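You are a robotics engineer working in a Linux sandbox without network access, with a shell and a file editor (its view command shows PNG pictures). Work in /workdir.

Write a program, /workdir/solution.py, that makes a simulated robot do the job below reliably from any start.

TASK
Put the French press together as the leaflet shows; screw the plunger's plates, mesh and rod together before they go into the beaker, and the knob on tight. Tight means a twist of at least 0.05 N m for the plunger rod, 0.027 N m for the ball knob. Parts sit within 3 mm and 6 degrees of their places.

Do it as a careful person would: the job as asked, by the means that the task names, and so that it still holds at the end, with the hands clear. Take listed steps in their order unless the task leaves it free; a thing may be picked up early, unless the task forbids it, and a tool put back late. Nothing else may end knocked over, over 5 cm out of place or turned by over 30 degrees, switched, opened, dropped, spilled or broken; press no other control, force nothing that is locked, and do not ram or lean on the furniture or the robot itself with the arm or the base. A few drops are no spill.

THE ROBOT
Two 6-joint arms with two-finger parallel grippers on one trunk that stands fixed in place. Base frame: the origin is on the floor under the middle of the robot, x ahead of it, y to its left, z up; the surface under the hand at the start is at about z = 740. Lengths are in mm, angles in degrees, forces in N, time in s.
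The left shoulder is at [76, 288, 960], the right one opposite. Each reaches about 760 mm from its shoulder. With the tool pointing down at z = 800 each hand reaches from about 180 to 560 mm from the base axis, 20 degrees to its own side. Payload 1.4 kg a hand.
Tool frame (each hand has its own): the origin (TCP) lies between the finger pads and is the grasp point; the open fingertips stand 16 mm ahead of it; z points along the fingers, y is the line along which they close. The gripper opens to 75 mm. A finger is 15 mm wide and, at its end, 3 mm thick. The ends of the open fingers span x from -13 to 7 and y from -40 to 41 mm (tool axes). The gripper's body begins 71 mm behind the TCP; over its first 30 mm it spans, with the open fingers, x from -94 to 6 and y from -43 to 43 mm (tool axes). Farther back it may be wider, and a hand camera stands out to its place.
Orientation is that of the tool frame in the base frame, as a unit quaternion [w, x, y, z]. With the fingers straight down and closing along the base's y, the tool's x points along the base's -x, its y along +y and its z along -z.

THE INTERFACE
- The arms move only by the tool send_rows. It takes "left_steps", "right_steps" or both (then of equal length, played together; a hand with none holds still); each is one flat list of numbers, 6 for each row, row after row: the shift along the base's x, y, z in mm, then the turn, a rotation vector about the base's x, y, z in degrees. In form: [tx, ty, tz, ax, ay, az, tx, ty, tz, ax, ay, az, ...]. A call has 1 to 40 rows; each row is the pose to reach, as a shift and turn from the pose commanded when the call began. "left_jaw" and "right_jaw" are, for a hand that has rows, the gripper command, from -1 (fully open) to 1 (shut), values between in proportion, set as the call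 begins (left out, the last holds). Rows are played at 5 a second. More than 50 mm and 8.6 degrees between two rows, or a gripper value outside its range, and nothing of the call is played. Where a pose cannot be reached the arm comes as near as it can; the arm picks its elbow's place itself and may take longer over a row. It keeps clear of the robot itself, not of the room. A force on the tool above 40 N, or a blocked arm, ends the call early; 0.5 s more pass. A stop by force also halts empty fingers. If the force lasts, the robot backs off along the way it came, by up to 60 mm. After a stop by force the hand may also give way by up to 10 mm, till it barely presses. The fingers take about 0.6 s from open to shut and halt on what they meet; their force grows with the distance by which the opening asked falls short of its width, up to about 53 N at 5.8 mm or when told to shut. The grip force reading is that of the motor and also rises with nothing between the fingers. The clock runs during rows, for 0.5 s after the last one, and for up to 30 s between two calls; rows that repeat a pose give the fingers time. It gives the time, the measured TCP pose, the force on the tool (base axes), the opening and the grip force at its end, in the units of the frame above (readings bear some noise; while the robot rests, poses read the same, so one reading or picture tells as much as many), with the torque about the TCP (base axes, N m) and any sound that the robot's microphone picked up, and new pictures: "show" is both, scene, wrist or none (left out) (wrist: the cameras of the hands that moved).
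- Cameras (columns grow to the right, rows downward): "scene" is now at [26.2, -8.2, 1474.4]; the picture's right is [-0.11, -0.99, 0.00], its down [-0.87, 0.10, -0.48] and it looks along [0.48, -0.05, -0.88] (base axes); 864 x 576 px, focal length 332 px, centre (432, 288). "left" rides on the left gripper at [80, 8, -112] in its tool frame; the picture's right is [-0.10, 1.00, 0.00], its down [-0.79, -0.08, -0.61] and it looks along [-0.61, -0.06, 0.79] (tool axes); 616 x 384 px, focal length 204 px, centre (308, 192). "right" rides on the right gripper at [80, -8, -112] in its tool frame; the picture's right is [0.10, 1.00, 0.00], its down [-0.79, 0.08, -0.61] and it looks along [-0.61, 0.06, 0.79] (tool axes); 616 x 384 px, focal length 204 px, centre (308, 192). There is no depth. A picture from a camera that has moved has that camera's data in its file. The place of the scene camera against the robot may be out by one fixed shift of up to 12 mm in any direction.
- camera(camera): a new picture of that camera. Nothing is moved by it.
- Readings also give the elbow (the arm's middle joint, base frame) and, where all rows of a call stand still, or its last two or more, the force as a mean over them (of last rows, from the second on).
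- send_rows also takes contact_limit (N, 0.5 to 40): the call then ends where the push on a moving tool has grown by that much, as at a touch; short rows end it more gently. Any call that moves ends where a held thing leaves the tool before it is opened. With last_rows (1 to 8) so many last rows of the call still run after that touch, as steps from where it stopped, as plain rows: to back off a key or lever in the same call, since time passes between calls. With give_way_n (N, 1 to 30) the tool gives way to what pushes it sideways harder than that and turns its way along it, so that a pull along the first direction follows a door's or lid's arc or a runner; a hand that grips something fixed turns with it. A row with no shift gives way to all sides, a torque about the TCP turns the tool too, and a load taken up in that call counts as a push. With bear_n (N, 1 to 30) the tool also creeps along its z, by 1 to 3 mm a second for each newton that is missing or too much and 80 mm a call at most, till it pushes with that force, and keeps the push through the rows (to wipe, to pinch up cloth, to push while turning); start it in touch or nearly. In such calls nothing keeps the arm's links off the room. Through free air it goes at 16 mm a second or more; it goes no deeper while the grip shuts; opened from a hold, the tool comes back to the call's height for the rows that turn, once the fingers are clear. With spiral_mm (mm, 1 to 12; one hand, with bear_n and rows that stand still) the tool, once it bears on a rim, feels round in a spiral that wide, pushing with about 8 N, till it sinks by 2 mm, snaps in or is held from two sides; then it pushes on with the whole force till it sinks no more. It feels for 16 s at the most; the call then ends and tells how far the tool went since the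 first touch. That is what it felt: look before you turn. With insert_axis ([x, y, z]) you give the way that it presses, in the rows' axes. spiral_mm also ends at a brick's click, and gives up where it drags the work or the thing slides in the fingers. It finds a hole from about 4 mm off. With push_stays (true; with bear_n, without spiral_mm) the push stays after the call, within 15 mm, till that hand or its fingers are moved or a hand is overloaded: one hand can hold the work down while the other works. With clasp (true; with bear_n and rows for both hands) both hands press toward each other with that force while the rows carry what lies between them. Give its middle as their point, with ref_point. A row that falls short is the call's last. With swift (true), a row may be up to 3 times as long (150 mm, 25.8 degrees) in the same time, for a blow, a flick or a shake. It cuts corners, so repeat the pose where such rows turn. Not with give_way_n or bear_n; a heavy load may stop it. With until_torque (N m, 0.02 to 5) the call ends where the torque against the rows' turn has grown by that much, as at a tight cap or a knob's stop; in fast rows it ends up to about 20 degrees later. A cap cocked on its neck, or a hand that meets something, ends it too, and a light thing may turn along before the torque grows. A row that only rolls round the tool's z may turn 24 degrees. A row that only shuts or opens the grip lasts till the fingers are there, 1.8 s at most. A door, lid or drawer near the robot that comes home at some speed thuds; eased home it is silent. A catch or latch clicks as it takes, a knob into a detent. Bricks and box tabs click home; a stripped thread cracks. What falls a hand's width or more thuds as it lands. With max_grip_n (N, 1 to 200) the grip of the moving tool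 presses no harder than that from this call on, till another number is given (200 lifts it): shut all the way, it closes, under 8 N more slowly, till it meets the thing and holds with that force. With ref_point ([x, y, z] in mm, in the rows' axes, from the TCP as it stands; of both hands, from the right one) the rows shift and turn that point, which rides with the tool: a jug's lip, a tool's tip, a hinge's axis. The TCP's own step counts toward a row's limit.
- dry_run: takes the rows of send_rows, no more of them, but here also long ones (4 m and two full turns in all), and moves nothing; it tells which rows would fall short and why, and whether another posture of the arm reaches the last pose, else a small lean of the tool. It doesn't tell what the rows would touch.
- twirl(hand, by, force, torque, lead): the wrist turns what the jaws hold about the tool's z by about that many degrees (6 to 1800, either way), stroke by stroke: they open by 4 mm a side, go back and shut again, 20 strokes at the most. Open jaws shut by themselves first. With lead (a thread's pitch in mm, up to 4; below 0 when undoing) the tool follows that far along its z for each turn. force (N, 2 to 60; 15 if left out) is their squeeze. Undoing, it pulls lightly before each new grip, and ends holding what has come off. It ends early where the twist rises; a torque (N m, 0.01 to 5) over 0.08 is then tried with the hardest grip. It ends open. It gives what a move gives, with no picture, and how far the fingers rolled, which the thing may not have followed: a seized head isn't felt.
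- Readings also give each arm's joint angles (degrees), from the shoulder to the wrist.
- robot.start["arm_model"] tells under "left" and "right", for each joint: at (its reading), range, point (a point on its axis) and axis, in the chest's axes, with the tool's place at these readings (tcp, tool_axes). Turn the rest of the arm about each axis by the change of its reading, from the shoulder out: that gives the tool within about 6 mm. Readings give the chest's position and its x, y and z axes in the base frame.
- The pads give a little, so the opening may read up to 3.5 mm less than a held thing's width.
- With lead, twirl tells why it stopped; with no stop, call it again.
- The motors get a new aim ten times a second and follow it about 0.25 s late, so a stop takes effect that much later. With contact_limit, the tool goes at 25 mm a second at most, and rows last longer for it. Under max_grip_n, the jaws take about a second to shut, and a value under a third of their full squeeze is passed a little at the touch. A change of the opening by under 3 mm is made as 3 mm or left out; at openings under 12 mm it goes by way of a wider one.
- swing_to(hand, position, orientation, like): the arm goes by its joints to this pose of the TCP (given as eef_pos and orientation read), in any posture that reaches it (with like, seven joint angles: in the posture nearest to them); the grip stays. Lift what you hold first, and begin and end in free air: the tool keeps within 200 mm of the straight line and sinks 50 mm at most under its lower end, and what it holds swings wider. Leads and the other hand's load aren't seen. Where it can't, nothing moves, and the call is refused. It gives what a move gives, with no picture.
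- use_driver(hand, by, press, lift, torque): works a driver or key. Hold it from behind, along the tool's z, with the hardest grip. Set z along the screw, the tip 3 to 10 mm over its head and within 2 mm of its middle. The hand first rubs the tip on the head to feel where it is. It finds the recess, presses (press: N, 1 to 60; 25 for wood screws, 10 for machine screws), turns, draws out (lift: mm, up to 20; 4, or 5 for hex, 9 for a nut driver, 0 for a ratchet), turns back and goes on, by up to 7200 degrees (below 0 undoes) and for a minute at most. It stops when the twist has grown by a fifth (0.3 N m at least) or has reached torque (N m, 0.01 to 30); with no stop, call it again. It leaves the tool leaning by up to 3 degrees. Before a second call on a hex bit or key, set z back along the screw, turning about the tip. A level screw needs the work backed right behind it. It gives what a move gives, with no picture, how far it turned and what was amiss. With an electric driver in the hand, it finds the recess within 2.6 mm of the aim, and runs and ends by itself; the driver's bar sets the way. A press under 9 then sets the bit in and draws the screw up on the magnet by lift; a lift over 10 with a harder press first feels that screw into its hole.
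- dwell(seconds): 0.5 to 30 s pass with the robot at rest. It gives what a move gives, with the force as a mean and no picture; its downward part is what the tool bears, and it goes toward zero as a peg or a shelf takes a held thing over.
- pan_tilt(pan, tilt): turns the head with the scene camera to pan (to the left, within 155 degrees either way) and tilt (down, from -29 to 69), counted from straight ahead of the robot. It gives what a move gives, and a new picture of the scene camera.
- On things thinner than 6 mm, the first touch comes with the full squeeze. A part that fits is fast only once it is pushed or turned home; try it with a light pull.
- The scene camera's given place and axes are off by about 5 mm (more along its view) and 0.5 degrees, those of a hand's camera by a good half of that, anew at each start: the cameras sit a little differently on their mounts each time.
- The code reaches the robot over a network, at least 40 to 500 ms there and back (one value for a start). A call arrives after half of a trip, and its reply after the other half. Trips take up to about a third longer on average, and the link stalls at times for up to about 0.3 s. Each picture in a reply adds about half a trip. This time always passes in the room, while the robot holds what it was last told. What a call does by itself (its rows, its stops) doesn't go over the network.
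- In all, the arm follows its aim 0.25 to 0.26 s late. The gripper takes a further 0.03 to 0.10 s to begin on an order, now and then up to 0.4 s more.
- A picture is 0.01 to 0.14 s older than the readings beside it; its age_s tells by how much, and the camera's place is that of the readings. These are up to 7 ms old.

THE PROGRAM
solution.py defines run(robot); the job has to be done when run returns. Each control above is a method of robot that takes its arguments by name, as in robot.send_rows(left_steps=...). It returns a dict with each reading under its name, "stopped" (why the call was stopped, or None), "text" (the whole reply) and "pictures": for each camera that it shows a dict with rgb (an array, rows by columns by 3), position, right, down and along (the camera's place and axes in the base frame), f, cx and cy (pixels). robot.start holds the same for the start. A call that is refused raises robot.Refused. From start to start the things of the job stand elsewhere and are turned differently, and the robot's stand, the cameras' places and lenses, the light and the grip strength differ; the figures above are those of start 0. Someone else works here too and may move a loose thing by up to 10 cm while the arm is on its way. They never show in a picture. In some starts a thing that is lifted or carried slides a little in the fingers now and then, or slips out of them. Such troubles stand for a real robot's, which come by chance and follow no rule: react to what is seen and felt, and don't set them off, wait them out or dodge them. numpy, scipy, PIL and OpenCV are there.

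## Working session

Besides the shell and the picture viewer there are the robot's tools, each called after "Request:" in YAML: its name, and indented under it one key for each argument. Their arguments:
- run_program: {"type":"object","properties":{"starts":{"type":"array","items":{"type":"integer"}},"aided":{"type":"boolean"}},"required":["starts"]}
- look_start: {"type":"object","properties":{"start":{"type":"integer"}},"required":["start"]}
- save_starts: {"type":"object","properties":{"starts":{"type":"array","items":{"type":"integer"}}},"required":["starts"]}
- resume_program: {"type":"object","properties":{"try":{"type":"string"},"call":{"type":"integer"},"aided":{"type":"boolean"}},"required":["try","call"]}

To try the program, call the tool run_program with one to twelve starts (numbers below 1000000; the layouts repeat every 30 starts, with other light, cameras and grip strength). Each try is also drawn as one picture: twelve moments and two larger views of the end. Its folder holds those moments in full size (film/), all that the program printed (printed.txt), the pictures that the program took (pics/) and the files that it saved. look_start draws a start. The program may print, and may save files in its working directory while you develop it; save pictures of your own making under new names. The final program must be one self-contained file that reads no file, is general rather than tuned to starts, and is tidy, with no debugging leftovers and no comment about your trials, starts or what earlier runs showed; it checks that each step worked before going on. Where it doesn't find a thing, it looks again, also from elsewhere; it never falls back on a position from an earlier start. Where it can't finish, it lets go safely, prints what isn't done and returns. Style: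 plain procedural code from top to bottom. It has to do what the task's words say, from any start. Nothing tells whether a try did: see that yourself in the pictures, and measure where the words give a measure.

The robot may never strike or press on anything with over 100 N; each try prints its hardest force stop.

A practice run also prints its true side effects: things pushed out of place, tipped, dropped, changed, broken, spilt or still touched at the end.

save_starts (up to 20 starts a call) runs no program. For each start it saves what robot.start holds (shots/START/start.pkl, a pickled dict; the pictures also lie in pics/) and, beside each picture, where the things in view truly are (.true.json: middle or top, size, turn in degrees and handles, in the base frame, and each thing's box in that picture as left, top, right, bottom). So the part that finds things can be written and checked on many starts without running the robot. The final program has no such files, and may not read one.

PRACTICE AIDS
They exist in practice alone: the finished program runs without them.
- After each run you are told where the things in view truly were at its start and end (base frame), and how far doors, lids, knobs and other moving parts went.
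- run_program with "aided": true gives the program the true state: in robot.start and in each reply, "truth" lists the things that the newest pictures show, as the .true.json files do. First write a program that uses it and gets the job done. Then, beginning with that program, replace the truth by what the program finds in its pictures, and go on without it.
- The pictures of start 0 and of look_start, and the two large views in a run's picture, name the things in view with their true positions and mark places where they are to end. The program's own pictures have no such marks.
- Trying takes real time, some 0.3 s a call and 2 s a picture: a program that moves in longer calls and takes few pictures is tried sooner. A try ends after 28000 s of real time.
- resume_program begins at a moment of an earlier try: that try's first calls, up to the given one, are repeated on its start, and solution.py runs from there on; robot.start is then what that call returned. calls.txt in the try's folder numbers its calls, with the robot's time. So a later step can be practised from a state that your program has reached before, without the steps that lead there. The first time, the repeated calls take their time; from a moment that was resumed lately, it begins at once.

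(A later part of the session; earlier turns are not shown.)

```bash
cd /workdir; cat src/10_geometry.py src/20_shapes.py src/30_vision.py
```

```text
import cv2
import numpy as np
from scipy.ndimage import maximum_filter1d
from scipy.optimize import least_squares
from scipy.spatial.transform import Rotation

UP = np.array([0.0, 0.0, 1.0])
TABLE = 740.0


class Mishap(Exception):
    """Something went wrong in a step."""


# ---------------------------------------------------------------- poses (4 x 4, mm and degrees)

def rotation(turn):
    return cv2.Rodrigues(np.radians(np.asarray(turn, float)))[0]


def turn_of(matrix):
    return Rotation.from_matrix(matrix[:3, :3]).as_rotvec(degrees=True)


def pose(place=(0, 0, 0), axes=np.eye(3)):
    result = np.eye(4)
    result[:3, :3], result[:3, 3] = axes, place
    return result


def inverse(frame):
    return pose(-frame[:3, :3].T @ frame[:3, 3], frame[:3, :3].T)


def carry(frame, points):
    return np.asarray(points, float) @ frame[:3, :3].T + frame[:3, 3]


def shifted(frame, shift):
    return pose(shift) @ frame


def turned(frame, turn, about):
    axes = rotation(turn)
    return pose(about - axes @ about, axes) @ frame


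def unit(vectors):
    return vectors / (np.linalg.norm(vectors, axis=-1, keepdims=True) + 1e-12)


def length(vector):
    return float(np.linalg.norm(vector))


def heading(vector):
    return float(np.degrees(np.arctan2(vector[1], vector[0])))


def level(angle):
    return np.array([np.cos(np.radians(angle)), np.sin(np.radians(angle)), 0.0])


def wrapped(angle, period=360):
    return (angle + period / 2) % period - period / 2


def tool_axes(yaw, pitch=0.0):
    """Fingers down, then swung forward by pitch toward the heading yaw."""
    return rotation(UP * yaw) @ rotation([0, -pitch, 0]) @ np.diag([-1.0, 1.0, -1.0])


def righting(axis):
    """The turn that makes this axis upright."""
    return unit(np.cross(axis, UP)) * lean(axis)


def lean(axis):
    return float(np.degrees(np.arccos(np.clip(axis[2], -1, 1))))


# ---------------------------------------------------------------- the shapes of the things

def lathe(*sections, smooth=(), faint=(), holes=(0, 0, 0, 0), clear=False):
    """A round thing from its half sections: (radius, height) corners, anticlockwise.

    Smooth corners show only in its outline, faint ones not at all; a clear thing hides nothing.
    holes: their number, their ring's radius, their own radius and their height."""
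    solid = np.zeros((700, 200), np.uint8)
    sections = [np.array(section, float) for section in sections]
    for section in sections:
        cv2.fillPoly(solid, [np.round(section * 4).astype(np.int32)], 1)
    solid = cv2.erode(solid, np.ones((3, 3), np.uint8)) * (not clear)
    corners = np.vstack(sections)
    return dict(sections=sections, solid=solid, smooth=smooth, faint=faint, holes=holes,
                radius=corners[:, 0].max(), height=corners[:, 1].max())


def arc(radius, middle, first, last):
    return [(round(radius * np.cos(a), 3), middle + radius * np.sin(a)) for a in np.radians(np.linspace(first, last, 9))]


DOME = [(25, 20.6), (20, 23), (15, 25), (10, 26.3)]
BALL = arc(13.65, 12.3, -58, 90)
FRAME = lathe([(0, 0), (37, 0), (34, 10), (34, 28), (33, 28), (30.8, 26.3), (30.8, 10), (0, 10)],
              [(30.8, 79.5), (34, 79.5), (34, 98), (33, 98), (30.8, 96.3)], smooth=[(33, 28), (33, 98)])
BEAKER = lathe([(0, 0), (30, 0), (30, 125), (0, 125)], [(0, 3), (27, 3)], clear=True)
PLATE = lathe([(0, 0), (25, 0), (25, 10), (3, 10), (3, 28), (1.8, 30), (0, 30)],
              smooth=[(3, 10), (3, 28), (1.8, 30)], faint=[(25, 0)], holes=(6, 15.5, 4.05, 10))
MESH = lathe([(3.8, 2), (6, 0), (23, 0), (25.6, 1.2), (23, 2.2)], faint=[(6, 0), (23, 0), (23, 2.2)])
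SPRING = lathe([(3.5, 6), (6, 0), (26, 0), (21.5, 6)], faint=[(6, 0), (26, 0), (21.5, 6)], holes=(10, 14.4, 2.4, 6))
SHAFT = [(0, 0), (7, 0), (7, 27.5), (3, 32), (3, 115), (3, 146), (3, 153), (1.6, 155), (0, 155)]
ROD = lathe(SHAFT, smooth=[(3, 115), (3, 153), (1.6, 155)], faint=[(3, 32)])
ROD_IN_SOCKET = lathe(SHAFT, [(8.2, 0), (12.6, 0), (12.6, 11), (8.2, 11)], smooth=ROD["smooth"], faint=[(3, 32), (7, 0), (8.2, 0), (12.6, 0)])
PLUNGER = dict(ROD, holes=(10, 14.4, 2.4, 0))  # the rod with the spring plate's holes at its foot
COLLAR = lathe([(21, 0), (26, 0), (26, 16.5), (29.75, 16.5), (29.75, 25), (22.5, 25), (21, 23.6)], smooth=[(22.5, 25)])
LID = lathe([(3.4, 27), (3.4, 0), (20, 0), (20, 7), (29.7, 7), (29.7, 16), *DOME], smooth=DOME)
KNOB = lathe([(0, 1), *BALL], smooth=BALL)
TRAY = dict(height=14.0)
HANDLE = np.array([[38, 0, 90], [60, 0, 90], [73, 0, 79], [73, 0, 33], [60, 0, 22], [38, 0, 22]], float)  # its middle line

# The left hand's open fingers in its tool frame; the right hand is its mirror image.
FINGER_EDGES = np.array([[[-9.3, -37.5, 9.4], [-37.4, -37.5, -30.3]], [[-6.3, 37.5, 16.4], [-36.2, 37.5, -30.7]],
                         [[5.0, -42.2, 10.2], [5.0, -44.8, -3.8]], [[5.0, -45.9, -10.3], [5.0, -55.8, -33.9]],
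                         [[5.0, 41.1, 13.1], [5.0, 44.3, -4.1]], [[5.0, 45.8, -11.4], [5.0, 58.6, -42.0]]])
FINGER_CORNERS = np.array([[5, 0, 18], [5, 4, 18], [-6, 0, 17], [-50, 0, -50], [5, 23, -45], [5, 26, -66], [5, 0, -66]], float)
FINGERTIP = np.array([0.0, 0.0, 16.3])
PALM_CORNERS = np.array([[5, 62, -58], [5, -64, -58], [-8, 62, -110], [-8, -62, -110]], float)


def tray_edges(eye):
    """Points and directions on the outline of a tray, whose rim is rounded, as seen from eye."""
    along, rounding = np.arange(-86.0, 87, 4)[:, None], 4.7
    points, directions = [], []
    for side in (0, 90, 180, 270):
        outward, beyond = level(side), eye @ level(side) - 100
        middle = (100 - rounding) * outward + UP * (rounding if beyond > 0 else TRAY["height"] - rounding)
        points.append(middle + rounding * unit(eye[2] * outward - beyond * UP) + along * level(side + 90))
        directions.append(np.tile(level(side + 90), (len(along), 1)))
    return np.vstack(points), np.vstack(directions)


def circle(radius, spacing):
    """Points on a level circle, and its directions there."""
    angles = np.linspace(0, 2 * np.pi, max(8, int(2 * np.pi * radius / spacing)), endpoint=False)
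    spokes = np.c_[np.cos(angles), np.sin(angles), 0 * angles]
    return radius * spokes, np.cross(UP, spokes)


def round_edges(shape, eye, spacing):
    """Points and directions on the creases and the outline of a round thing, as seen from eye."""
    edges = []
    eye_radius, eye_angle = length(eye[:2]), np.arctan2(eye[1], eye[0])
    for section in shape["sections"]:
        sides = np.roll(section, -1, 0) - section
        for k, (radius, height) in enumerate(section):
            if (radius, height) in shape["faint"]:
                continue
            grazing = [(sides[j, 1] * radius + sides[j, 0] * (eye[2] - height), sides[j, 1]) for j in (k - 1, k)]
            if radius > 0:
                points, directions = circle(radius, spacing)
                before, after = (b * points @ eye / radius > a for a, b in grazing)
                shown = (before != after) | ((radius, height) not in shape["smooth"])
                edges.append((points[shown] + UP * height, directions[shown]))
            (a, b), following = grazing[1], tuple(section[(k + 1) % len(section)])
            if abs(a) < abs(b) * eye_radius and radius + following[0] > 0 and following not in shape["faint"]:
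                count = max(1, round(length(sides[k]) / spacing))
                line = section[k] + (np.arange(count)[:, None] + 0.5) / count * sides[k]
                for angle in eye_angle + np.arccos(a / b / eye_radius) * np.array([1, -1]):
                    spread = np.array([[np.cos(angle), np.sin(angle), 0], UP])
                    edges.append((line @ spread, np.tile(unit(sides[k]) @ spread, (count, 1))))
    count, ring, radius, height = shape["holes"]
    for k in range(count):
        points, directions = circle(radius, spacing)
        edges.append((points + ring * level(360 * k / count) + UP * height, directions))
    return [np.vstack(column) for column in zip(*edges)]


def hides(shape, frame, points, eye):
    """Which points this round thing hides from eye."""
    back = inverse(frame)
    points, eye = carry(back, points), carry(back, eye)
    rays = points[:, None] + unit(eye - points)[:, None] * np.arange(1.0, 200, 1.5)[:, None]
    radius, height = np.hypot(rays[..., 0], rays[..., 1]) * 4, rays[..., 2] * 4
    rows, columns = shape["solid"].shape
    cells = shape["solid"][np.clip(height + 0.5, 0, rows - 1).astype(int), np.clip(radius + 0.5, 0, columns - 1).astype(int)]
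    return (cells * (height > 0)).any(1)


def edges_of(shape, frame, view, others=()):
    """The edges of a thing that nothing else of the job hides, in its own axes."""
    eye = view["camera"][:3, 3]
    own_eye = carry(inverse(frame), eye)
    if shape is TRAY:
        return tray_edges(own_eye)
    if "points" in shape:
        return shape["points"], shape["directions"]
    points, directions = round_edges(shape, own_eye, 2.5 * length(own_eye - UP * shape["height"] / 2) / view["f"])
    seen = np.ones(len(points), bool)
    for other, other_frame in [(shape, frame), *others]:
        seen &= ~hides(other, other_frame, carry(frame, points), eye)
    return points[seen], directions[seen]


# ---------------------------------------------------------------- fitting shapes to pictures

TINT = 1.5  # how much more a change of colour counts for an edge than one of brightness


def camera_of(picture):
    return pose(picture["position"], np.array([picture["right"], picture["down"], picture["along"]], float).T)


def view_of(picture, camera):
    """A picture with its camera's pose and a map of the directions of its edges."""
    image = cv2.GaussianBlur(np.asarray(picture["rgb"], np.float32), (0, 0), 0.7)
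    tinted = image + TINT * (image - image.mean(2, keepdims=True))
    smooth = cv2.GaussianBlur(tinted, (0, 0), 0.7)
    slope = (cv2.Sobel(smooth, -1, 1, 0) + 1j * cv2.Sobel(smooth, -1, 0, 1)) / 8
    power = (np.abs(slope) ** 2).sum(2)
    grain = float(np.percentile(power, 35)) + 0.1
    field = (slope ** 2).sum(2) / (power + 8 * grain + 1.5)
    return dict(image=image, tinted=tinted, field=field, grain=grain ** 0.5, camera=camera, f=picture["f"],
                centre=np.array([picture["cx"], picture["cy"]]) - 0.5, open=np.ones(image.shape[:2], bool))


def project(view, points):
    local = carry(inverse(view["camera"]), points)
    return local[..., :2] / np.maximum(local[..., 2:], 1.0) * view["f"] + view["centre"]


def pixel_values(layer, pixels):
    """The layer at these pixels, and zero outside it."""
    x, y = np.moveaxis(np.round(pixels).astype(int), -1, 0)
    inside = (x > 2) & (y > 2) & (x < layer.shape[1] - 3) & (y < layer.shape[0] - 3)
    return layer[y * inside, x * inside] * inside


def colours_at(image, pixels):
    flat = np.asarray(pixels, np.float32).reshape(len(pixels), -1, 2)
    return cv2.remap(image, flat, None, cv2.INTER_CUBIC, borderMode=cv2.BORDER_REPLICATE).reshape(*pixels.shape[:-1], 3)


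def in_sight(view, points, pixels):
    """Which points are in the picture and not behind the hand's own fingers."""
    seen = pixel_values(view["open"], pixels)
    if "fingers" in view:
        across = carry(inverse(view["tool"]), points)[..., 1]
        eye = carry(inverse(view["tool"]), view["camera"][:3, 3])[1]
        for side, mask in view["fingers"].items():
            behind = np.maximum(side * across, side * eye) > view["opening"] / 2 - 1
            seen &= ~(behind & pixel_values(mask, pixels))
    return seen


def edge_lines(view, frame, points, directions):
    """The pixels of a thing's edge points, the normals of the edges there, and which are in sight."""
    placed = carry(frame, points)
    pixels = project(view, placed)
    along = unit(project(view, carry(frame, points + 0.1 * directions)) - pixels)
    return placed, pixels, along[:, ::-1] * [-1, 1], in_sight(view, placed, pixels)


def nearest_edges(view, pixels, normals, window):
    """How far along its normal the picture's edge lies from each pixel, and how plain it is."""
    steps = np.arange(-window - 1, window + 1.01, 0.5)
    along = normals[:, ::-1] * [-1, 1]
    grid = (pixels[:, None, None] + normals[:, None, None] * steps[:, None, None]
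            + along[:, None, None] * np.array([-1.0, 0, 1])[:, None])
    profile = colours_at(view["tinted"], grid).mean(2)
    slope = np.linalg.norm(profile[:, 2:] - profile[:, :-2], axis=2)
    middle, steps = slope[:, 1:-1], steps[2:-2]
    peaks = (middle >= slope[:, :-2]) & (middle > slope[:, 2:])
    merit = peaks * np.sqrt(np.maximum(middle - view["grain"], 0)) * np.exp(-0.5 * (steps / (0.7 * window)) ** 2)
    rows, best = np.arange(len(pixels)), merit.argmax(1)
    before, top, after = slope[rows, best], slope[rows, best + 1], slope[rows, best + 2]
    offsets = steps[best] + np.clip(0.25 * (after - before) / (2 * top - before - after + 1e-6), -0.5, 0.5)
    return offsets, (merit[rows, best] > 0) * top ** 2 / (top ** 2 + (4 * view["grain"] + 1) ** 2)


def fit(view, shape, frame, play, others=(), windows=(3, 2, 1.5, 1.5), expected=None, pivot=(0, 0, 0)):
    """Move a thing's pose till its edges lie on the picture's.

    play tells how far it may differ from the expected pose: three shifts, and three turns about its point pivot.
    Gives the pose, the share of edge points that match, and their number."""
    expected = frame if expected is None else expected
    stiffness = 1 / np.maximum(np.asarray(play, float), 1e-3) ** 2
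    for window in windows:
        points, directions = edges_of(shape, frame, view, others)
        if len(points) < 10:
            return frame, 0.0, 0
        _, pixels, normals, seen = edge_lines(view, frame, points, directions)
        if seen.sum() < 10:
            return frame, 0.0, 0
        points, pixels, normals = points[seen], pixels[seen], normals[seen]
        offsets, plain = nearest_edges(view, pixels, normals, window)
        targets = pixels + normals * offsets[:, None]
        for spread in (window / 2, window / 3, window / 4):
            placed, about = carry(frame, points), carry(frame, pivot)
            pixels = project(view, placed)
            misses = np.sum((targets - pixels) * normals, 1)
            pull = np.stack([np.sum((project(view, placed + 0.01 * e) - pixels) * normals, 1) for e in np.eye(3)], 1) * 100
            slopes = np.c_[pull, np.radians(np.cross(placed - about, pull))]
            weights = plain / (1 + (misses / spread) ** 2) ** 2
            astray = np.r_[about - carry(expected, pivot), turn_of(frame @ inverse(expected))]
            step = np.linalg.solve(slopes.T * weights @ slopes + np.diag(stiffness), slopes.T @ (weights * misses) - stiffness * astray)
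            frame = shifted(turned(frame, step[3:], about), step[:3])
    return frame, float(np.mean(plain * (np.abs(misses) < 0.7))), len(points)


def search(view, shape, frame, reach, others=(), axes=np.eye(3)[:2], count=4):
    """The likeliest poses of a thing among those shifted by up to reach along the two axes, and spun."""
    pixel = length(carry(frame, UP * shape["height"] / 2) - view["camera"][:3, 3]) / view["f"]
    tiles = int(np.ceil(reach / 25))
    half = reach / tiles
    line = np.linspace(-half, half, 2 * int(half / pixel / 1.2 + 1) + 1)
    grid = np.stack(np.meshgrid(line, line), -1).reshape(-1, 2) @ axes
    holes = shape.get("holes", [0])[0]
    spins = np.arange(0, 360 / holes, 6) if holes else [0]
    found = []
    for i, j, spin in np.ndindex(tiles, tiles, len(spins)):
        tile = shifted(frame, (half * (2 * np.array([i, j]) + 1) - reach) @ axes) @ pose(axes=rotation(UP * spins[spin]))
        points, directions = edges_of(shape, tile, view, others)
        stride = len(points) // 120 + 1
        placed, _, normals, _ = edge_lines(view, tile, points[::stride], directions[::stride])
        placed = placed + grid[:, None]
        pixels = project(view, placed)
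        seen = in_sight(view, placed, pixels)
        match = (pixel_values(view["field"], pixels) * (normals[:, 0] - 1j * normals[:, 1]) ** 2).real
        scores = (match * seen).sum(1) / (0.5 * seen.sum(1) + 0.5 * seen.shape[1] + 1)
        for _ in range(count):
            best = scores.argmax()
            found.append((scores[best], shifted(tile, grid[best])))
            scores[np.linalg.norm(grid - grid[best], axis=1) < 2.5 * pixel] = -1
    return [candidate for _, candidate in sorted(found, key=lambda item: -item[0])[:count]]


def locate(view, shape, frame, reach, play, others=(), axes=np.eye(3)[:2]):
    """Search for a thing near a pose and fit it. Gives what fit gives."""
    fits = [fit(view, shape, candidate, play, others) for candidate in search(view, shape, frame, reach, others, axes)]
    most = max(result[2] for result in fits) + 1
    return max(fits, key=lambda result: result[1] * (1 + result[2] / most))
```

```bash
cd /workdir; cat src/40_arm.py src/50_motion.py src/60_survey.py
```

```text
# ---------------------------------------------------------------- the arms: readings and true poses

JOINTS = [0, 1, 3, 4, 5, 6]
SAG = np.array([0, 0.06, 0.05, 0.5, 1.7, 0])  # degrees that a joint bends unread for each N m
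SOFTNESS = np.array([0.72, 0.72, 0.72, 1.43, 5.7, 5.7]) + SAG  # and that it stays behind its aim in all


def new_arm(robot, side):
    """All that is known about one arm."""
    start, model = robot.start, robot.start["arm_model"][side]
    arm = dict(robot=robot, side=side, sign=1 if side == "left" else -1, offsets=np.zeros(6), stand=np.eye(4), mount=np.eye(4),
               sightings=[], touches=[], load=None,
               chest=pose(start["chest position"], np.array(start["chest axes"], float).T),
               tool=pose(model["tcp"], Rotation.from_matrix(np.array(model["tool_axes"]).T).as_matrix()),
               points=np.array(model["point"], float)[JOINTS], axes=unit(np.array(model["axis"], float)[JOINTS]),
               at=np.array(model["at"], float)[JOINTS], limits=np.array(model["range"], float)[JOINTS])
    arm["shoulder"] = carry(arm["chest"], arm["points"][0])
    take_reading(arm, start)
    arm["aim"] = arm["joints"]
    arm["given_mount"] = inverse(chain(arm, arm["joints"])[0]) @ camera_of(start["pictures"][side])
    return arm


def chain(arm, joints):
    """The tool's pose at these joint angles, and a point on each joint's axis with its direction."""
    frame, points, axes = arm["chest"], [], []
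    for point, axis, angle in zip(arm["points"], arm["axes"], joints - arm["at"]):
        points.append(carry(frame, point))
        axes.append(frame[:3, :3] @ axis)
        frame = frame @ turned(np.eye(4), axis * angle, point)
    return frame @ arm["tool"], np.array(points), np.array(axes)


def true_chain(arm, joints):
    """The same with the errors of the arm's stand, its joints' offsets and their sag under its weight."""
    tool, points, axes = chain(arm, joints)
    masses = [(1, 1.3, points[1:3].mean(0)), (2, 0.9, points[2:4].mean(0)), (3, 0.45, points[3:5].mean(0)),
              (4, 0.35, points[5]), (5, 0.8, carry(tool, [-35, 0, -95]))]
    torques = sum((np.arange(6) <= last) * np.sum(np.cross(place - points, -0.00981 * mass * UP) * axes, 1)
                  for last, mass, place in masses)
    tool, points, axes = chain(arm, joints + arm["offsets"] + SAG * torques)
    return arm["stand"] @ tool, carry(arm["stand"], points), axes @ arm["stand"][:3, :3].T


def solve(arm, goal, joints, model=true_chain):
    """Joint readings near the given ones that bring the tool to goal, and by how much they miss it."""
    for _ in range(25):
        tool, points, axes = model(arm, joints)
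        miss = np.r_[goal[:3, 3] - tool[:3, 3], 5 * turn_of(goal @ inverse(tool))]
        if length(miss) < 0.02:
            break
        slopes = np.c_[np.radians(np.cross(axes, tool[:3, 3] - points)), 5 * axes].T
        step = np.linalg.solve(slopes.T @ slopes + 0.01 * np.eye(6), slopes.T @ miss)
        joints = np.clip(joints + step * min(1, 25 / np.abs(step).max()), *arm["limits"].T)
    return joints, length(miss)


def take_reading(arm, reply):
    side = arm["side"]
    w, x, y, z = reply[side + "_orientation"]
    read = pose(reply[side + "_eef_pos"], Rotation.from_quat([x, y, z, w]).as_matrix())
    arm["joints"] = solve(arm, read, np.array(reply[side + "_joint angles"], float)[JOINTS], chain)[0]
    arm["opening"] = reply[side + "_opening"]
    arm["force"] = np.array(reply[side + "_contact_force"], float)


def tool_pose(arm):
    return true_chain(arm, arm["joints"])[0]


def place_view(arm, view):
    view["tool"] = true_chain(arm, view["joints"])[0]
    view["camera"] = view["tool"] @ arm["mount"] @ arm["given_mount"]
    return view


def hand_view(arm, picture):
    """A hand camera's picture, with the true pose of the camera and the places of the fingers in it."""
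    joints = solve(arm, camera_of(picture) @ inverse(arm["given_mount"]), arm["joints"], chain)[0]
    view = place_view(arm, dict(view_of(picture, None), picture=picture, joints=joints, opening=arm["opening"]))

    def covered(corners):
        mask = np.zeros(view["open"].shape, np.uint8)
        cv2.fillConvexPoly(mask, cv2.convexHull(project(view, carry(view["tool"], corners)).round().astype(np.int32)), 1)
        return cv2.dilate(mask, np.ones((5, 5), np.uint8)) > 0

    view["open"] = ~covered(PALM_CORNERS)
    view["fingers"] = {side: covered((FINGER_CORNERS + [0, arm["opening"] / 2, 0]) * [1, side, 1]) for side in (-1, 1)}
    return view


def fit_mount(arm, picture):
    """How the camera truly sits on the hand, from the open fingers in its picture; and how well they match."""
    ends = (FINGER_EDGES + np.sign(FINGER_EDGES) * [0, (arm["opening"] - 75) / 2, 0]) * [1, arm["sign"], 1]
    lines = [np.linspace(a, b, int(length(b - a) / 2)) for a, b in ends]
    shape = dict(points=np.vstack(lines), directions=unit(np.vstack([np.gradient(line, axis=0) for line in lines])), height=0)
    view = view_of(picture, arm["given_mount"])
    across, along = view["camera"][:3, :2].T, view["camera"][:3, 2]
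    play = [4, 4, 4, 0.2, 0.2, 0.2]
    fits = [locate(view, shape, pose(along * depth), 8, play, axes=across) for depth in (-8, -4, 0, 4, 8)]
    frame, match, _ = fit(view, shape, max(fits, key=lambda result: result[1])[0], play, expected=np.eye(4))
    return inverse(frame), match



# ---------------------------------------------------------------- moving

def send(arm, path, opening=None, look=False, **options):
    """Send the arm through these joint readings. Gives a view at the end, if asked for."""
    side = arm["side"]
    if opening is not None:
        options[side + "_jaw"] = float(np.clip(1 - opening / 37.5, -1, 1))
    for first in range(0, len(path), 40):
        part, start = path[first:first + 40], chain(arm, arm["aim"])[0]
        goals = [chain(arm, joints)[0] for joints in part]
        rows = [np.r_[goal[:3, 3] - start[:3, 3], turn_of(goal @ inverse(start))] for goal in goals]
        reply = arm["robot"].send_rows(**{side + "_steps": np.round(rows, 3).ravel().tolist()}, **options,
                                       show="wrist" if look and first + 40 >= len(path) else "none")
        take_reading(arm, reply)
        arm["aim"] = arm["joints"] if reply["stopped"] or "out of reach" in reply["text"] else part[-1]
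        arm["tight"] = "the torque grew" in (reply["stopped"] or "")
        if reply["stopped"] and not arm["tight"]:
            raise Mishap(f"the {side} arm was stopped: {reply['stopped']}")
    if look:
        picture = reply.get("pictures", {}).get(side)
        return hand_view(arm, picture) if picture else look_now(arm)


def look_now(arm):
    view = hand_view(arm, arm["robot"].camera(camera=arm["side"])["pictures"][arm["side"]])
    arm["joints"] = view["joints"]
    return view


def aim_pose(arm):
    return true_chain(arm, arm["aim"])[0]


def between(start, goal, step):
    """Poses on the straight way from start to goal, at most step and 7 degrees apart."""
    shift, turn = goal[:3, 3] - start[:3, 3], turn_of(goal @ inverse(start))
    count = int(np.ceil(max(length(shift) / step, length(turn) / 7, 1)))
    return [shifted(turned(start, turn * share, start[:3, 3]), shift * share) for share in np.arange(1, count + 1) / count]


def move(arm, *goals, step=36.0, rest=1, **options):
    """Take the tool along straight lines through these poses, and rest for some rows."""
    path = [arm["aim"]]
    for start, goal in zip([aim_pose(arm), *goals], goals):
        for waypoint in between(start, goal, step):
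            joints, miss = solve(arm, waypoint, path[-1])
            if miss > 25:
                raise Mishap(f"the {arm['side']} hand doesn't reach {np.round(waypoint[:3, 3])}")
            pieces = len(between(chain(arm, path[-1])[0], chain(arm, joints)[0], 42))
            path += list(np.linspace(path[-1], joints, pieces + 1)[1:])
    return send(arm, path[1:] + path[-1:] * rest, **options)


def shift_hand(arm, shift, **options):
    return move(arm, shifted(aim_pose(arm), shift), **options)


def raise_hand(arm, height, **options):
    return move(arm, within_reach(arm, shifted(aim_pose(arm), UP * height), 0), step=10, **options)


def sag(arm):
    """How far the tool is below its aim; less than nothing where it presses on something."""
    return (aim_pose(arm) - tool_pose(arm))[2, 3]


def set_fingers(arm, opening, **options):
    return send(arm, [arm["aim"]] * 3, opening=opening, **options)


def grips(arm, width):
    return -4.5 < arm["opening"] - width < 1.2


def pressing(arm, joints, force):
    """The aim at which the soft joints stay at these angles and press the tool straight down with this force."""
    tool, points, axes = true_chain(arm, joints)
    return joints + SOFTNESS * np.sum(np.cross(tool[:3, 3] - points, -0.001 * force * UP) * axes, 1)


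def steer(arm, point, target, near):
    """Nudge the tool till this point of it is at target by the readings."""
    for _ in range(4):
        miss = target - carry(tool_pose(arm), point)
        if length(miss * [1, 1, 0.5]) < near:
            return
        miss[2] = max(miss[2], -7 - sag(arm))
        shift_hand(arm, miss * (0.9 if length(miss) > 4 else 0.7), step=10)


def lower(arm, point, target, step, push):
    """Take this point of the tool straight down to target. Tells how far above it something stopped it.

    It stops where the aim has gone push mm farther than the tool; the soft arm then presses with some 0.7 N a mm."""
    pressed = -7.0  # the joints' play, till the tool has begun to sink
    while True:
        miss = target - carry(tool_pose(arm), point)
        if miss[2] > -0.7 or pressed > push:
            return -miss[2]
        drop = min(step, 0.3 - miss[2]) if pressed < 2 else min(step, 3.0)
        shift_hand(arm, [*np.clip(0.7 * miss[:2], -1.5, 1.5), -drop], step=4)
        sunk = (target - carry(tool_pose(arm), point) - miss)[2]
        pressed = drop - sunk + (0 if sunk > 0.7 * drop else pressed)


# ---------------------------------------------------------------- reaching and keeping clear

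def bearing(arm, place):
    """The heading from the shoulder to a place."""
    return heading(np.asarray(place) - arm["shoulder"])


def reaches(arm, goal, spare=8.0):
    """Whether the tool can take this pose, and one a little higher and farther out."""
    toward = bearing(arm, goal[:3, 3])
    joints = np.array([-arm["sign"] * toward, 25, 80, 60, 90, 0])
    joints, miss = solve(arm, shifted(goal, spare * (level(toward) + UP)), joints)
    return miss < 0.1 and np.all(np.abs(joints[:, None] - arm["limits"]) > 2)


def within_reach(arm, goal, spare=8.0):
    """This pose of the tool, pitched away from the shoulder as far as it takes to reach it."""
    for pitch in range(0, 57, 3):
        pitched = turned(goal, -pitch * level(bearing(arm, goal[:3, 3]) + 90), goal[:3, 3])
        if reaches(arm, pitched, spare):
            return pitched
    raise Mishap(f"the {arm['side']} hand doesn't reach {np.round(goal[:3, 3])}")


def facing(arm, place, twist=0.0):
    """The tool's pose at a place, facing away from the shoulder but for a twist."""
    return within_reach(arm, pose(place, tool_axes(bearing(arm, place) + twist)))


def posts_of(part, frame=None):
    """Upright cylinders round a part, or along a tray's rim: rows of x, y, foot, top and radius."""
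    frame, shape = part["pose"] if frame is None else frame, part["shape"]
    if shape is TRAY:
        rings = [(95 * level(side) + along * level(side + 90), 5) for side in (0, 90, 180, 270) for along in range(-95, 95, 5)]
    else:
        rings = [((0, 0, 0), shape["radius"])] + [((60, 0, 0), 20)] * (shape is FRAME)
    return np.array([[*carry(frame, foot), frame[2, 3] + shape["height"], radius] for foot, radius in rings])


def hand_posts(arm, tool, opening):
    """The same round the fingers, the gripper's body and the camera."""
    half, side = opening / 2, 8 * arm["sign"]
    balls = np.array([[0, half + 2, 10, 8], [-8, half + 6, -12, 14], [-12, half + 11, -42, 19], [-45, half + 11, -45, 15],
                      [-5, 52, -66, 14], [-45, 52, -66, 14], [-80, 52, -66, 16], [-80, 18, -66, 16], [-5, 18, -66, 14]])
    balls = np.vstack([balls, balls * [1, -1, 1, 1], [[45, side / 2, -107, 14], [88, side, -118, 24]]])
    centres, radii = carry(tool, balls[:, :3]), balls[:, 3]
    return np.c_[centres[:, :2], centres[:, 2] - radii, centres[:, 2] + radii, radii]


def room(posts, things):
    """The least gap between these cylinders and the things, beside or above them."""
    others = np.vstack([[[0, 0, 0, 0, 0]]] + [posts_of(thing) for thing in things])
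    beside = np.linalg.norm(posts[:, None, :2] - others[:, :2], axis=2) - posts[:, None, 4] - others[:, 4]
    return np.maximum(beside, posts[:, None, 2] - others[:, 3]).min()


def clear_height(arm, tool, opening, things, lowest):
    """The height, from lowest on, at which this pose of the tool leaves the hand and its load room among the things."""
    posts, load = [hand_posts(arm, tool, opening)], arm["load"]
    if load:
        motion = shifted(tool @ load["in_hand"] @ inverse(load["pose"]), -UP * load["slack"])
        posts += [posts_of(part, motion @ part["pose"]) for part in load["stack"]]
    for height in np.arange(lowest, 1150, 10):
        if room(np.vstack(posts) + np.array([0, 0, 1, 1, 0]) * (height - tool[2, 3]), things) > 14:
            break
    return height


def travel(arm, goal, things, **options):
    """Go to goal so that the hand passes over the things. A load is kept as low as they allow."""
    start, load = aim_pose(arm), arm["load"]
    things = [thing for thing in things if not load or thing["stack"] is not load["stack"]]
    opening = max(arm["opening"], options.get("opening", 0))
    lowest = (min if load else max)(start[2, 3], goal[2, 3])
    ends = [shifted(end, UP * (lowest - end[2, 3])) for end in (start, goal)]
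    way = [ends[0], *between(*ends, 24)]
    heights = maximum_filter1d([clear_height(arm, tool, opening, things, lowest) for tool in way], 3)
    heights = np.minimum(np.maximum.accumulate(heights), np.maximum.accumulate(heights[::-1])[::-1])
    heights = np.r_[start[2, 3], heights, goal[2, 3]]
    corners = [within_reach(arm, shifted(tool, UP * (heights[k + 1] - lowest))) for k, tool in enumerate(way) if np.ptp(heights[k:k + 3]) > 1]
    return move(arm, *corners, goal, step=28.0 if load else 36.0, **options)


def park(arm):
    """Bring the empty hand up and out to its own side."""
    now = aim_pose(arm)
    rise = [facing(arm, [now[0, 3], now[1, 3], 975])] if now[2, 3] < 975 else []
    move(arm, *rise, facing(arm, [270, 470 * arm["sign"], 985]), opening=75)


def clear_away(arm):
    """Park a hand that isn't out at its own side."""
    if tool_pose(arm)[1, 3] * arm["sign"] < 440 or tool_pose(arm)[2, 3] < 950:
        park(arm)

# ---------------------------------------------------------------- the first look round

def table_map(view, height=TABLE + 8):
    """The picture laid out on the table in cells of 2 mm, with the table's own colour as 1."""
    x, y = np.meshgrid(np.arange(120.0, 800, 2), np.arange(-660.0, 560, 2), indexing="ij")
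    places = np.stack([x, y, np.full_like(x, height)], -1)
    pixels = project(view, places)
    seen = in_sight(view, places, pixels)
    colours = colours_at(view["image"], pixels)
    brightness = colours.sum(2) * seen
    white = np.median(colours[brightness > np.percentile(brightness[seen], 60)], axis=0)
    return places, colours / white, seen


def find_tray(view, blue):
    """The pose of the blue or the teal tray in a picture, or None."""
    places, colours, seen = table_map(view)
    red, green, azure = np.moveaxis(colours, -1, 0)
    own = azure if blue else green
    mask = seen & ((own - red) / (own + red + 0.05) > 0.13) & ((azure > 1.1 * green) == blue)
    mask = cv2.morphologyEx(mask.astype(np.uint8), cv2.MORPH_OPEN, np.ones((3, 3), np.uint8))
    count, labels = cv2.connectedComponents(cv2.dilate(mask, np.ones((7, 7), np.uint8)))
    best, best_match = None, 0.55
    for label in range(1, count):
        cells = places[(labels == label) & (mask > 0)][:, :2].astype(np.float32)
        middle, size, angle = cv2.minAreaRect(cells)
        if 140 < min(size) and max(size) < 280:
            play = [30, 30, 30, 8, 8, 8] if "tool" in view else [30, 30, 8, 1, 1, 8]
            frame, match, points = fit(view, TRAY, pose([*middle, TABLE], rotation(UP * angle)), play, windows=(12, 12, 8, 5, 3, 2, 1.5))
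            if match > best_match and points > 95:
                best, best_match = frame, match
    return best


def tray_sighting(view, blue, expected):
    """The outline of a tray in a view: points on the tray, their pixels and the edge's normals. None if unseen."""
    seen = find_tray(view, blue)
    if seen is None:
        return None
    seen = seen @ pose(axes=rotation(UP * 90 * round((heading(expected[:2, 0]) - heading(seen[:2, 0])) / 90)))
    points, directions = edges_of(TRAY, seen, view)
    _, pixels, normals, shown = edge_lines(view, seen, points, directions)
    offsets, plain = nearest_edges(view, pixels, normals, 1.5)
    keep = np.flatnonzero(shown & (plain > 0.5) & (np.abs(offsets) < 0.8))[::3]
    return view, blue, points[keep], (pixels + normals * offsets[:, None])[keep], normals[keep]


def fit_arm(arm, trays):
    """Set the arm's errors so that the trays lie flat and in one place in all its sightings, and its touches are on the table.

    Gives the trays' places."""
    def apply(values):
        arm["offsets"] = values[:6]
        arm["stand"] = shifted(turned(np.eye(4), [0, values[9], 0], np.array([350, 0, 900])), values[6:9])
        return [pose([x, y, TABLE], rotation(UP * yaw)) for x, y, yaw in values[10:].reshape(2, 3)]

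    def misses(values):
        places, result = apply(values), [values[:10] / [1.5, 2, 2, 4, 3, 4, 20, 20, 4, 1], (values[10:] - first) / 15]
        result.append([(carry(true_chain(arm, joints)[0], FINGERTIP)[2] - TABLE) / 0.3 for joints in arm["touches"]])
        for view, blue, points, pixels, normals in arm["sightings"]:
            place_view(arm, view)
            result += [np.arcsinh(np.sum((project(view, carry(places[blue], points)) - pixels) * normals, 1)) / 2,
                       (view["tool"] - chain(arm, view["joints"])[0])[:3, 3] / 12]
        return np.concatenate(result)

    first = np.ravel([[*tray[:2, 3], heading(tray[:2, 0])] for tray in trays])
    return apply(least_squares(misses, np.r_[np.zeros(10), first], method="lm", ftol=1e-4, max_nfev=500).x)


def calibrate(arm, trays):
    """Find the camera's seat and the arm's errors from pictures of the teal and the blue tray.

    Gives the trays' poses as this hand sees them, and the views."""
    own = int(arm["side"] == "left")
    middle = trays[own][:3, 3] + 215 * UP
    stands = [(middle - back * level(bearing(arm, middle) + twist), twist)
              for back, twist in [(130, 0), (105, 35), (105, -35), (-20, 0), (150, 20), (60, -20), (60, 20)]]
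    stands.insert(4, (np.array([330, (trays[0][1, 3] + trays[1][1, 3]) / 2, TABLE + 220]), 40 * arm["sign"]))
    sightings, views, best_mount = arm["sightings"], [], 0.0
    for place, twist in stands:
        picture = move(arm, facing(arm, place, twist), rest=2, look=True, opening=75)["picture"]
        mount, match = fit_mount(arm, picture) if best_mount < 0.9 else (None, 0)
        if match > best_mount:
            arm["mount"], best_mount = mount, match
        views.append(hand_view(arm, picture))
        sightings += filter(None, (tray_sighting(views[-1], blue, trays[blue]) for blue in (0, 1)))
        enough = len(views) >= 5 and sum(sighting[1] == own for sighting in sightings) >= 3 and best_mount > 0.8
        if sightings and (enough or len(views) == 1):
            trays = fit_arm(arm, trays)
        if enough:
            return trays, [place_view(arm, view) for view in views]
    raise Mishap(f"the {arm['side']} hand's camera doesn't see its tray or its fingers well enough")


def touch_table(arm, places, radius, near, things):
    """Feel the table with the shut fingers, about radius from the shoulder at one of these places, and note the readings."""
    costs = np.abs(np.linalg.norm((places - arm["shoulder"])[:, :2], axis=1) - radius) + 0.6 * np.linalg.norm(places - near, axis=1)
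    for place in places[np.argsort(costs)[:6000:12]]:
        tool = pose(place + UP * FINGERTIP[2], tool_axes(bearing(arm, place)))
        if room(hand_posts(arm, tool, 0), things) > 25:
            travel(arm, shifted(tool, UP * 22), things, opening=0)
            height = lower(arm, FINGERTIP, place - UP * 16, 4, 4)
            if 2 < height < 30:
                arm["touches"].append(arm["joints"])
            shift_hand(arm, UP * 35, step=12)
            return


def scene_view(robot, pan=0, tilt=55):
    picture = robot.pan_tilt(pan=pan, tilt=tilt)["pictures"]["scene"]
    return view_of(picture, camera_of(picture))
```

```bash
cd /workdir; cat src/65_finding.py; cat src/90_run.py
```

```text
# ---------------------------------------------------------------- the parts, and where they are

# How freely a part shifts and turns: where it stands, as the fingers shut on it, and once it hangs in them.
STANDING = [20, 20, 0.02, 0.05, 0.05, 5]
GRIPPED = [3, 3, 0.1, 0.3, 0.3, 5]
CARRIED = [0.08, 0.08, 2, 0.7, 0.7, 2]


def new_part(name, shape, plain, grip, depth, width, squeeze, aside=0.0, perch=0.0, slack=10):
    """A part that starts on a stand of height perch; in a picture at least the share plain of its edges shows.

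    It is gripped at the height grip, aside from its axis and depth beyond the TCP, where it has this width.
    It can slide down by slack and still be held."""
    part = dict(name=name, shape=shape, plain=plain, grip=grip, depth=depth, width=width, squeeze=squeeze,
                aside=aside, perch=perch, slack=slack, pose=None, home=None, turns=0.0)
    part["stack"] = [part]
    return part


def spot(part, height):
    return carry(part["pose"], UP * height)


def foot_height(part):
    """How high a part's foot is above that of the lowest part that it is joined to."""
    return max([-carry(inverse(part["pose"]), spot(other, 0))[2] for other in part["stack"] if other is not part] + [0])


def bodies(parts):
    return [(part["shape"], part["pose"]) for part in parts]


def apart_from(job, *parts):
    """The known parts that are neither these nor joined to them."""
    return [part for part in job["parts"] if part["pose"] is not None and all(part["stack"] is not other["stack"] for other in parts)]


def put_at(part, frame):
    """Note a part's new pose; what is joined to it has gone along."""
    if part["pose"] is not None:
        motion = frame @ inverse(part["pose"])
        for other in part["stack"]:
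            other["pose"] = motion @ other["pose"]
    part["pose"] = frame


def covering(part, *others):
    """What may hide some of a part: the things joined to it, and these others with theirs."""
    return bodies([member for group in (part, *others) for member in group["stack"] if member is not part])


def see_standing(view, part, reach, *others):
    """Renew a standing part's pose from a view. Tells whether it is there; close to where it was, less of it need show."""
    frame, match, _ = locate(view, part["shape"], part["pose"], reach, STANDING, covering(part, *others))
    there = match > part["plain"] * (1 if reach > 5 else 0.8)
    if there:
        put_at(part, frame)
    return there


def hold_at(part, in_hand):
    """Note how a part has come to lie in the hand."""
    part["in_hand"] = part["as_gripped"] = in_hand


def see_held(view, part, *others, play=CARRIED):
    """Renew a held part's pose from a view. Tells whether it shows plainly."""
    put_at(part, view["tool"] @ part["in_hand"])
    frame, match, _ = fit(view, part["shape"], part["pose"], play, covering(part, *others),
                          expected=view["tool"] @ part["as_gripped"], pivot=UP * part["grip"])
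    if match > part["plain"]:
        put_at(part, frame)
        part["in_hand"] = inverse(view["tool"]) @ frame
    return match > part["plain"]


def rod_top(view, frame):
    """The height on the rod's axis at which its dark end shows against the bright table; None against a dark ground."""
    heights = np.arange(160.0, 112, -0.5)
    shade = colours_at(view["image"], project(view, carry(frame, heights[:, None] * UP))).mean(1)
    dark = np.flatnonzero(shade < 0.55 * shade[0])
    return heights[dark[0]] if len(dark) and shade[0] > 70 else None


def see_gripped(view, part):
    """Note how a standing part lies in the fingers, which have drawn it to their middle in shutting."""
    in_hand = inverse(view["tool"]) @ part["pose"]
    across = carry(in_hand, UP * part["grip"])[1]
    hold_at(part, shifted(in_hand, [0, np.sign(across) * part["aside"] - across, 0]))
    see_held(view, part, play=GRIPPED)
    hold_at(part, part["in_hand"])
    if part["name"] == "rod":
        part.update(top=rod_top(view, part["pose"]) or 155.0, shape=ROD if part["shape"] is ROD_IN_SOCKET else part["shape"])


def see_slide(view, part, *others):
    """Note it where a view shows plainly that a held part has slid down, swung or rolled in the fingers. Others, close below, stop it soon."""
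    top = rod_top(view, view["tool"] @ part["in_hand"]) if part["name"] == "rod" else None
    if top and top < part["top"] - 2:
        hold_at(part, part["in_hand"] @ pose(UP * (top - part["top"])))
    frame, shape, hidden = view["tool"] @ part["in_hand"], part["shape"], covering(part, *others)
    _, match, count = fit(view, shape, frame, CARRIED, hidden, pivot=UP * part["grip"])
    if match < part["plain"] + 0.2 and shape is not ROD:
        swing = view["tool"][:3, 1] * np.degrees(3.5 / max(shape["radius"], part["grip"]))
        slid = [shifted(turned(frame, swing * k, carry(frame, UP * part["grip"])), -UP * drop)
                for k in ([0] if shape is KNOB or shape is PLUNGER else range(-3, 4)) for drop in range(0, 9 if others else part["slack"] + 7, 4)]
        rolled = search(view, shape, frame, 6, hidden) if shape is SPRING else [frame]
        for starts in (slid, rolled):
            fits = [fit(view, shape, start, CARRIED, hidden, (3, 2, 1.5), pivot=UP * part["grip"]) for start in starts]
            other, better, _ = max(fits, key=lambda result: result[1] * (result[2] > 0.7 * count))
            if better > max(match, part["plain"]) + 0.15:
                hold_at(part, inverse(view["tool"]) @ other)
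                break


def face_handle(part, views):
    """Turn the frame's pose so that its x points along the handle, whose outline the views show."""
    line = np.vstack([np.linspace(a, b, int(length(b - a) / 4), endpoint=False) for a, b in zip(HANDLE, HANDLE[1:])])
    directions = unit(np.gradient(line, axis=0))
    frames = [pose(part["pose"][:3, 3], rotation(UP * angle)) for angle in range(0, 360, 4)]
    scores = np.zeros(len(frames))
    for view in views:
        for k, frame in enumerate(frames):
            eye = view["camera"][:3, 3]
            across = 5.5 * unit(np.cross(directions, carry(inverse(frame), eye) - line))
            placed, pixels, normals, seen = edge_lines(view, frame, np.vstack([line + across, line - across]), np.vstack([directions] * 2))
            match = (pixel_values(view["field"], pixels) * (normals[:, 0] - 1j * normals[:, 1]) ** 2).real
            scores[k] += np.sum((match - 0.3) * (seen & ~hides(FRAME, frame, placed, eye)))
    part["pose"] = frames[scores.argmax()]


def at_home(part, place, within):
    """Whether a place is that at which a part was first found."""
    return part["home"] is None or length((place - part["home"])[:2]) < within


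def clearance(part, place):
    """How high above the ground a part's foot is where it stands at a place: on its perch, or on the parts joined to it."""
    return part["perch"] * at_home(part, place, 25) + foot_height(part)


def rest_height(job, part, place):
    """The height of a part's foot where it stands at a place, in a tray or on the table."""
    in_tray = any(np.abs(carry(inverse(tray), place)[:2]).max() < 97 for tray in job["trays"])
    return TABLE + 4 * in_tray + clearance(part, place)


def find(job, part, views, centre, reach):
    """Search several views for a part that stands within reach of centre. Tells whether it was found."""
    shape, others = part["shape"], apart_from(job, part)
    tried, best, best_score = [], None, part["plain"] + 0.015 * (7 - len(views))

    def vacant(frame):
        return all(length((frame - other["pose"])[:2, 3]) > 0.7 * (shape["radius"] + other["shape"]["radius"]) for other in others)

    for view in views:
        candidates = search(view, shape, pose([*centre[:2], rest_height(job, part, centre)]), reach, count=16)
        for candidate in list(filter(vacant, candidates))[:4]:
            sight = (candidate - view["camera"])[:3, 3]
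            candidate = shifted(candidate, sight / sight[2] * (rest_height(job, part, candidate[:3, 3]) - candidate[2, 3]))
            if any(length((candidate - old)[:2, 3]) < 5 for old in tried):
                continue
            tried.append(candidate)
            frames, matches, counts = zip(*[locate(other, shape, candidate, 4, STANDING, bodies(others)) for other in views])
            weights = np.minimum(2 * np.array(counts) / (max(counts) + 1), 1) * (np.array(counts) > 12)
            frame, score = frames[np.argmax(weights * matches)], weights @ matches / max(weights.sum(), 2)
            if score > best_score and vacant(frame):
                best, best_score = frame, score
    if best is not None:
        put_at(part, best)
        part["home"] = spot(part, 0) if part["home"] is None else part["home"]
        part["depth"] = max(part["depth"], FINGERTIP[2] - 1 - part["grip"] - clearance(part, spot(part, 0)))
        if shape is FRAME:
            face_handle(part, views)
    return best is not None


def look_for(job, arm, part, centre, reach):
    """Look round a place from above, and from more and more sides, till the part is found."""
    views = []
    for back, left, twist in [(90, 0, 25), (90, 0, -25), (150, 0, 0), (20, 0, 0), (70, 110, 0), (70, -110, 0)]:
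        toward = bearing(arm, centre)
        place = np.r_[centre[:2], TABLE + 235] - back * level(toward) + left * level(toward + 90)
        radius = length((place - arm["shoulder"])[:2])
        place += (np.clip(radius, 200, 500) - radius) * level(bearing(arm, place))
        views.append(travel(arm, facing(arm, place, twist), apart_from(job), rest=2, look=True))
        if len(views) >= 2 and find(job, part, views, centre, reach * (1 if len(views) < 5 else 1.7)):
            return
    raise Mishap(f"the {part['name']} is not to be seen")


STEPS = [(survey, "finding the parts"), (fetch_frame, "standing the frame within reach"), (seat_beaker, "the beaker in the frame"),
         (stack_mesh, "the mesh on the bottom plate"), (stack_spring_plate, "the spring plate on the mesh"),
         (set_rod, "the rod on the stud"), (screw_rod, "screwing the rod tight"), (sink_plunger, "the plunger in the beaker"),
         (seat_collar, "the collar in the beaker"), (seat_lid, "the lid on the collar"), (set_knob, "the knob on the rod"),
         (screw_knob, "screwing the knob tight")]


def got_home(job, margin, arm, part, guide, seat, outlook):
    """Look whether a part that has left the hand sits in its place, and note it if so."""
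    if sits(travel(arm, outlook, apart_from(job, part), rest=2, look=True), part, guide, seat, margin):
        join(part, guide, seat)
    return part["stack"] is guide["stack"]


def recover(job):
    """After a mishap: take the hands back out of the work, and look for what has left them. Tells whether that is in its place."""
    for arm in (job["left"], job["right"]):
        load, errand = arm["load"], job["errand"]
        send(arm, [arm["aim"]] * 3)
        if load and grips(arm, load["width"]):
            while arm["way_back"]:
                move(arm, arm["way_back"].pop(), step=6)
            continue
        arm["load"], hand = None, tool_pose(arm)
        set_fingers(arm, 75)
        if errand and errand["arm"] is arm and got_home(job, 0.17 if load else 0, **errand):
            return True
        if load:
            put_at(load, pose([*carry(hand, load["in_hand"][:3, 3])[:2], TABLE + foot_height(load)]))
            look_for(job, arm, load, spot(load, 0), 115)
        clear_away(arm)
    return False


def finish(job):
    """Stand what the hands hold on the table, and take them clear."""
    for arm in (job["left"], job["right"]):
        if arm["load"]:
            put_down(job, arm, work_place(job, arm["load"], [arm]))
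        clear_away(arm)


def succeeds(job, action):
    try:
        return action(job) is not False
    except (Mishap, job["robot"].Refused) as trouble:
        print(trouble)
        return False


def run(robot):
    job = new_job(robot)
    for number, (step, _) in enumerate(STEPS):
        for _ in range(4):
            job["errand"] = None
            if succeeds(job, step) or succeeds(job, recover):
                break
        else:
            succeeds(job, finish)
            print("Not done:", "; ".join(words for _, words in STEPS[number:]))
            return
    succeeds(job, finish)
    print("The French press is together.")
```

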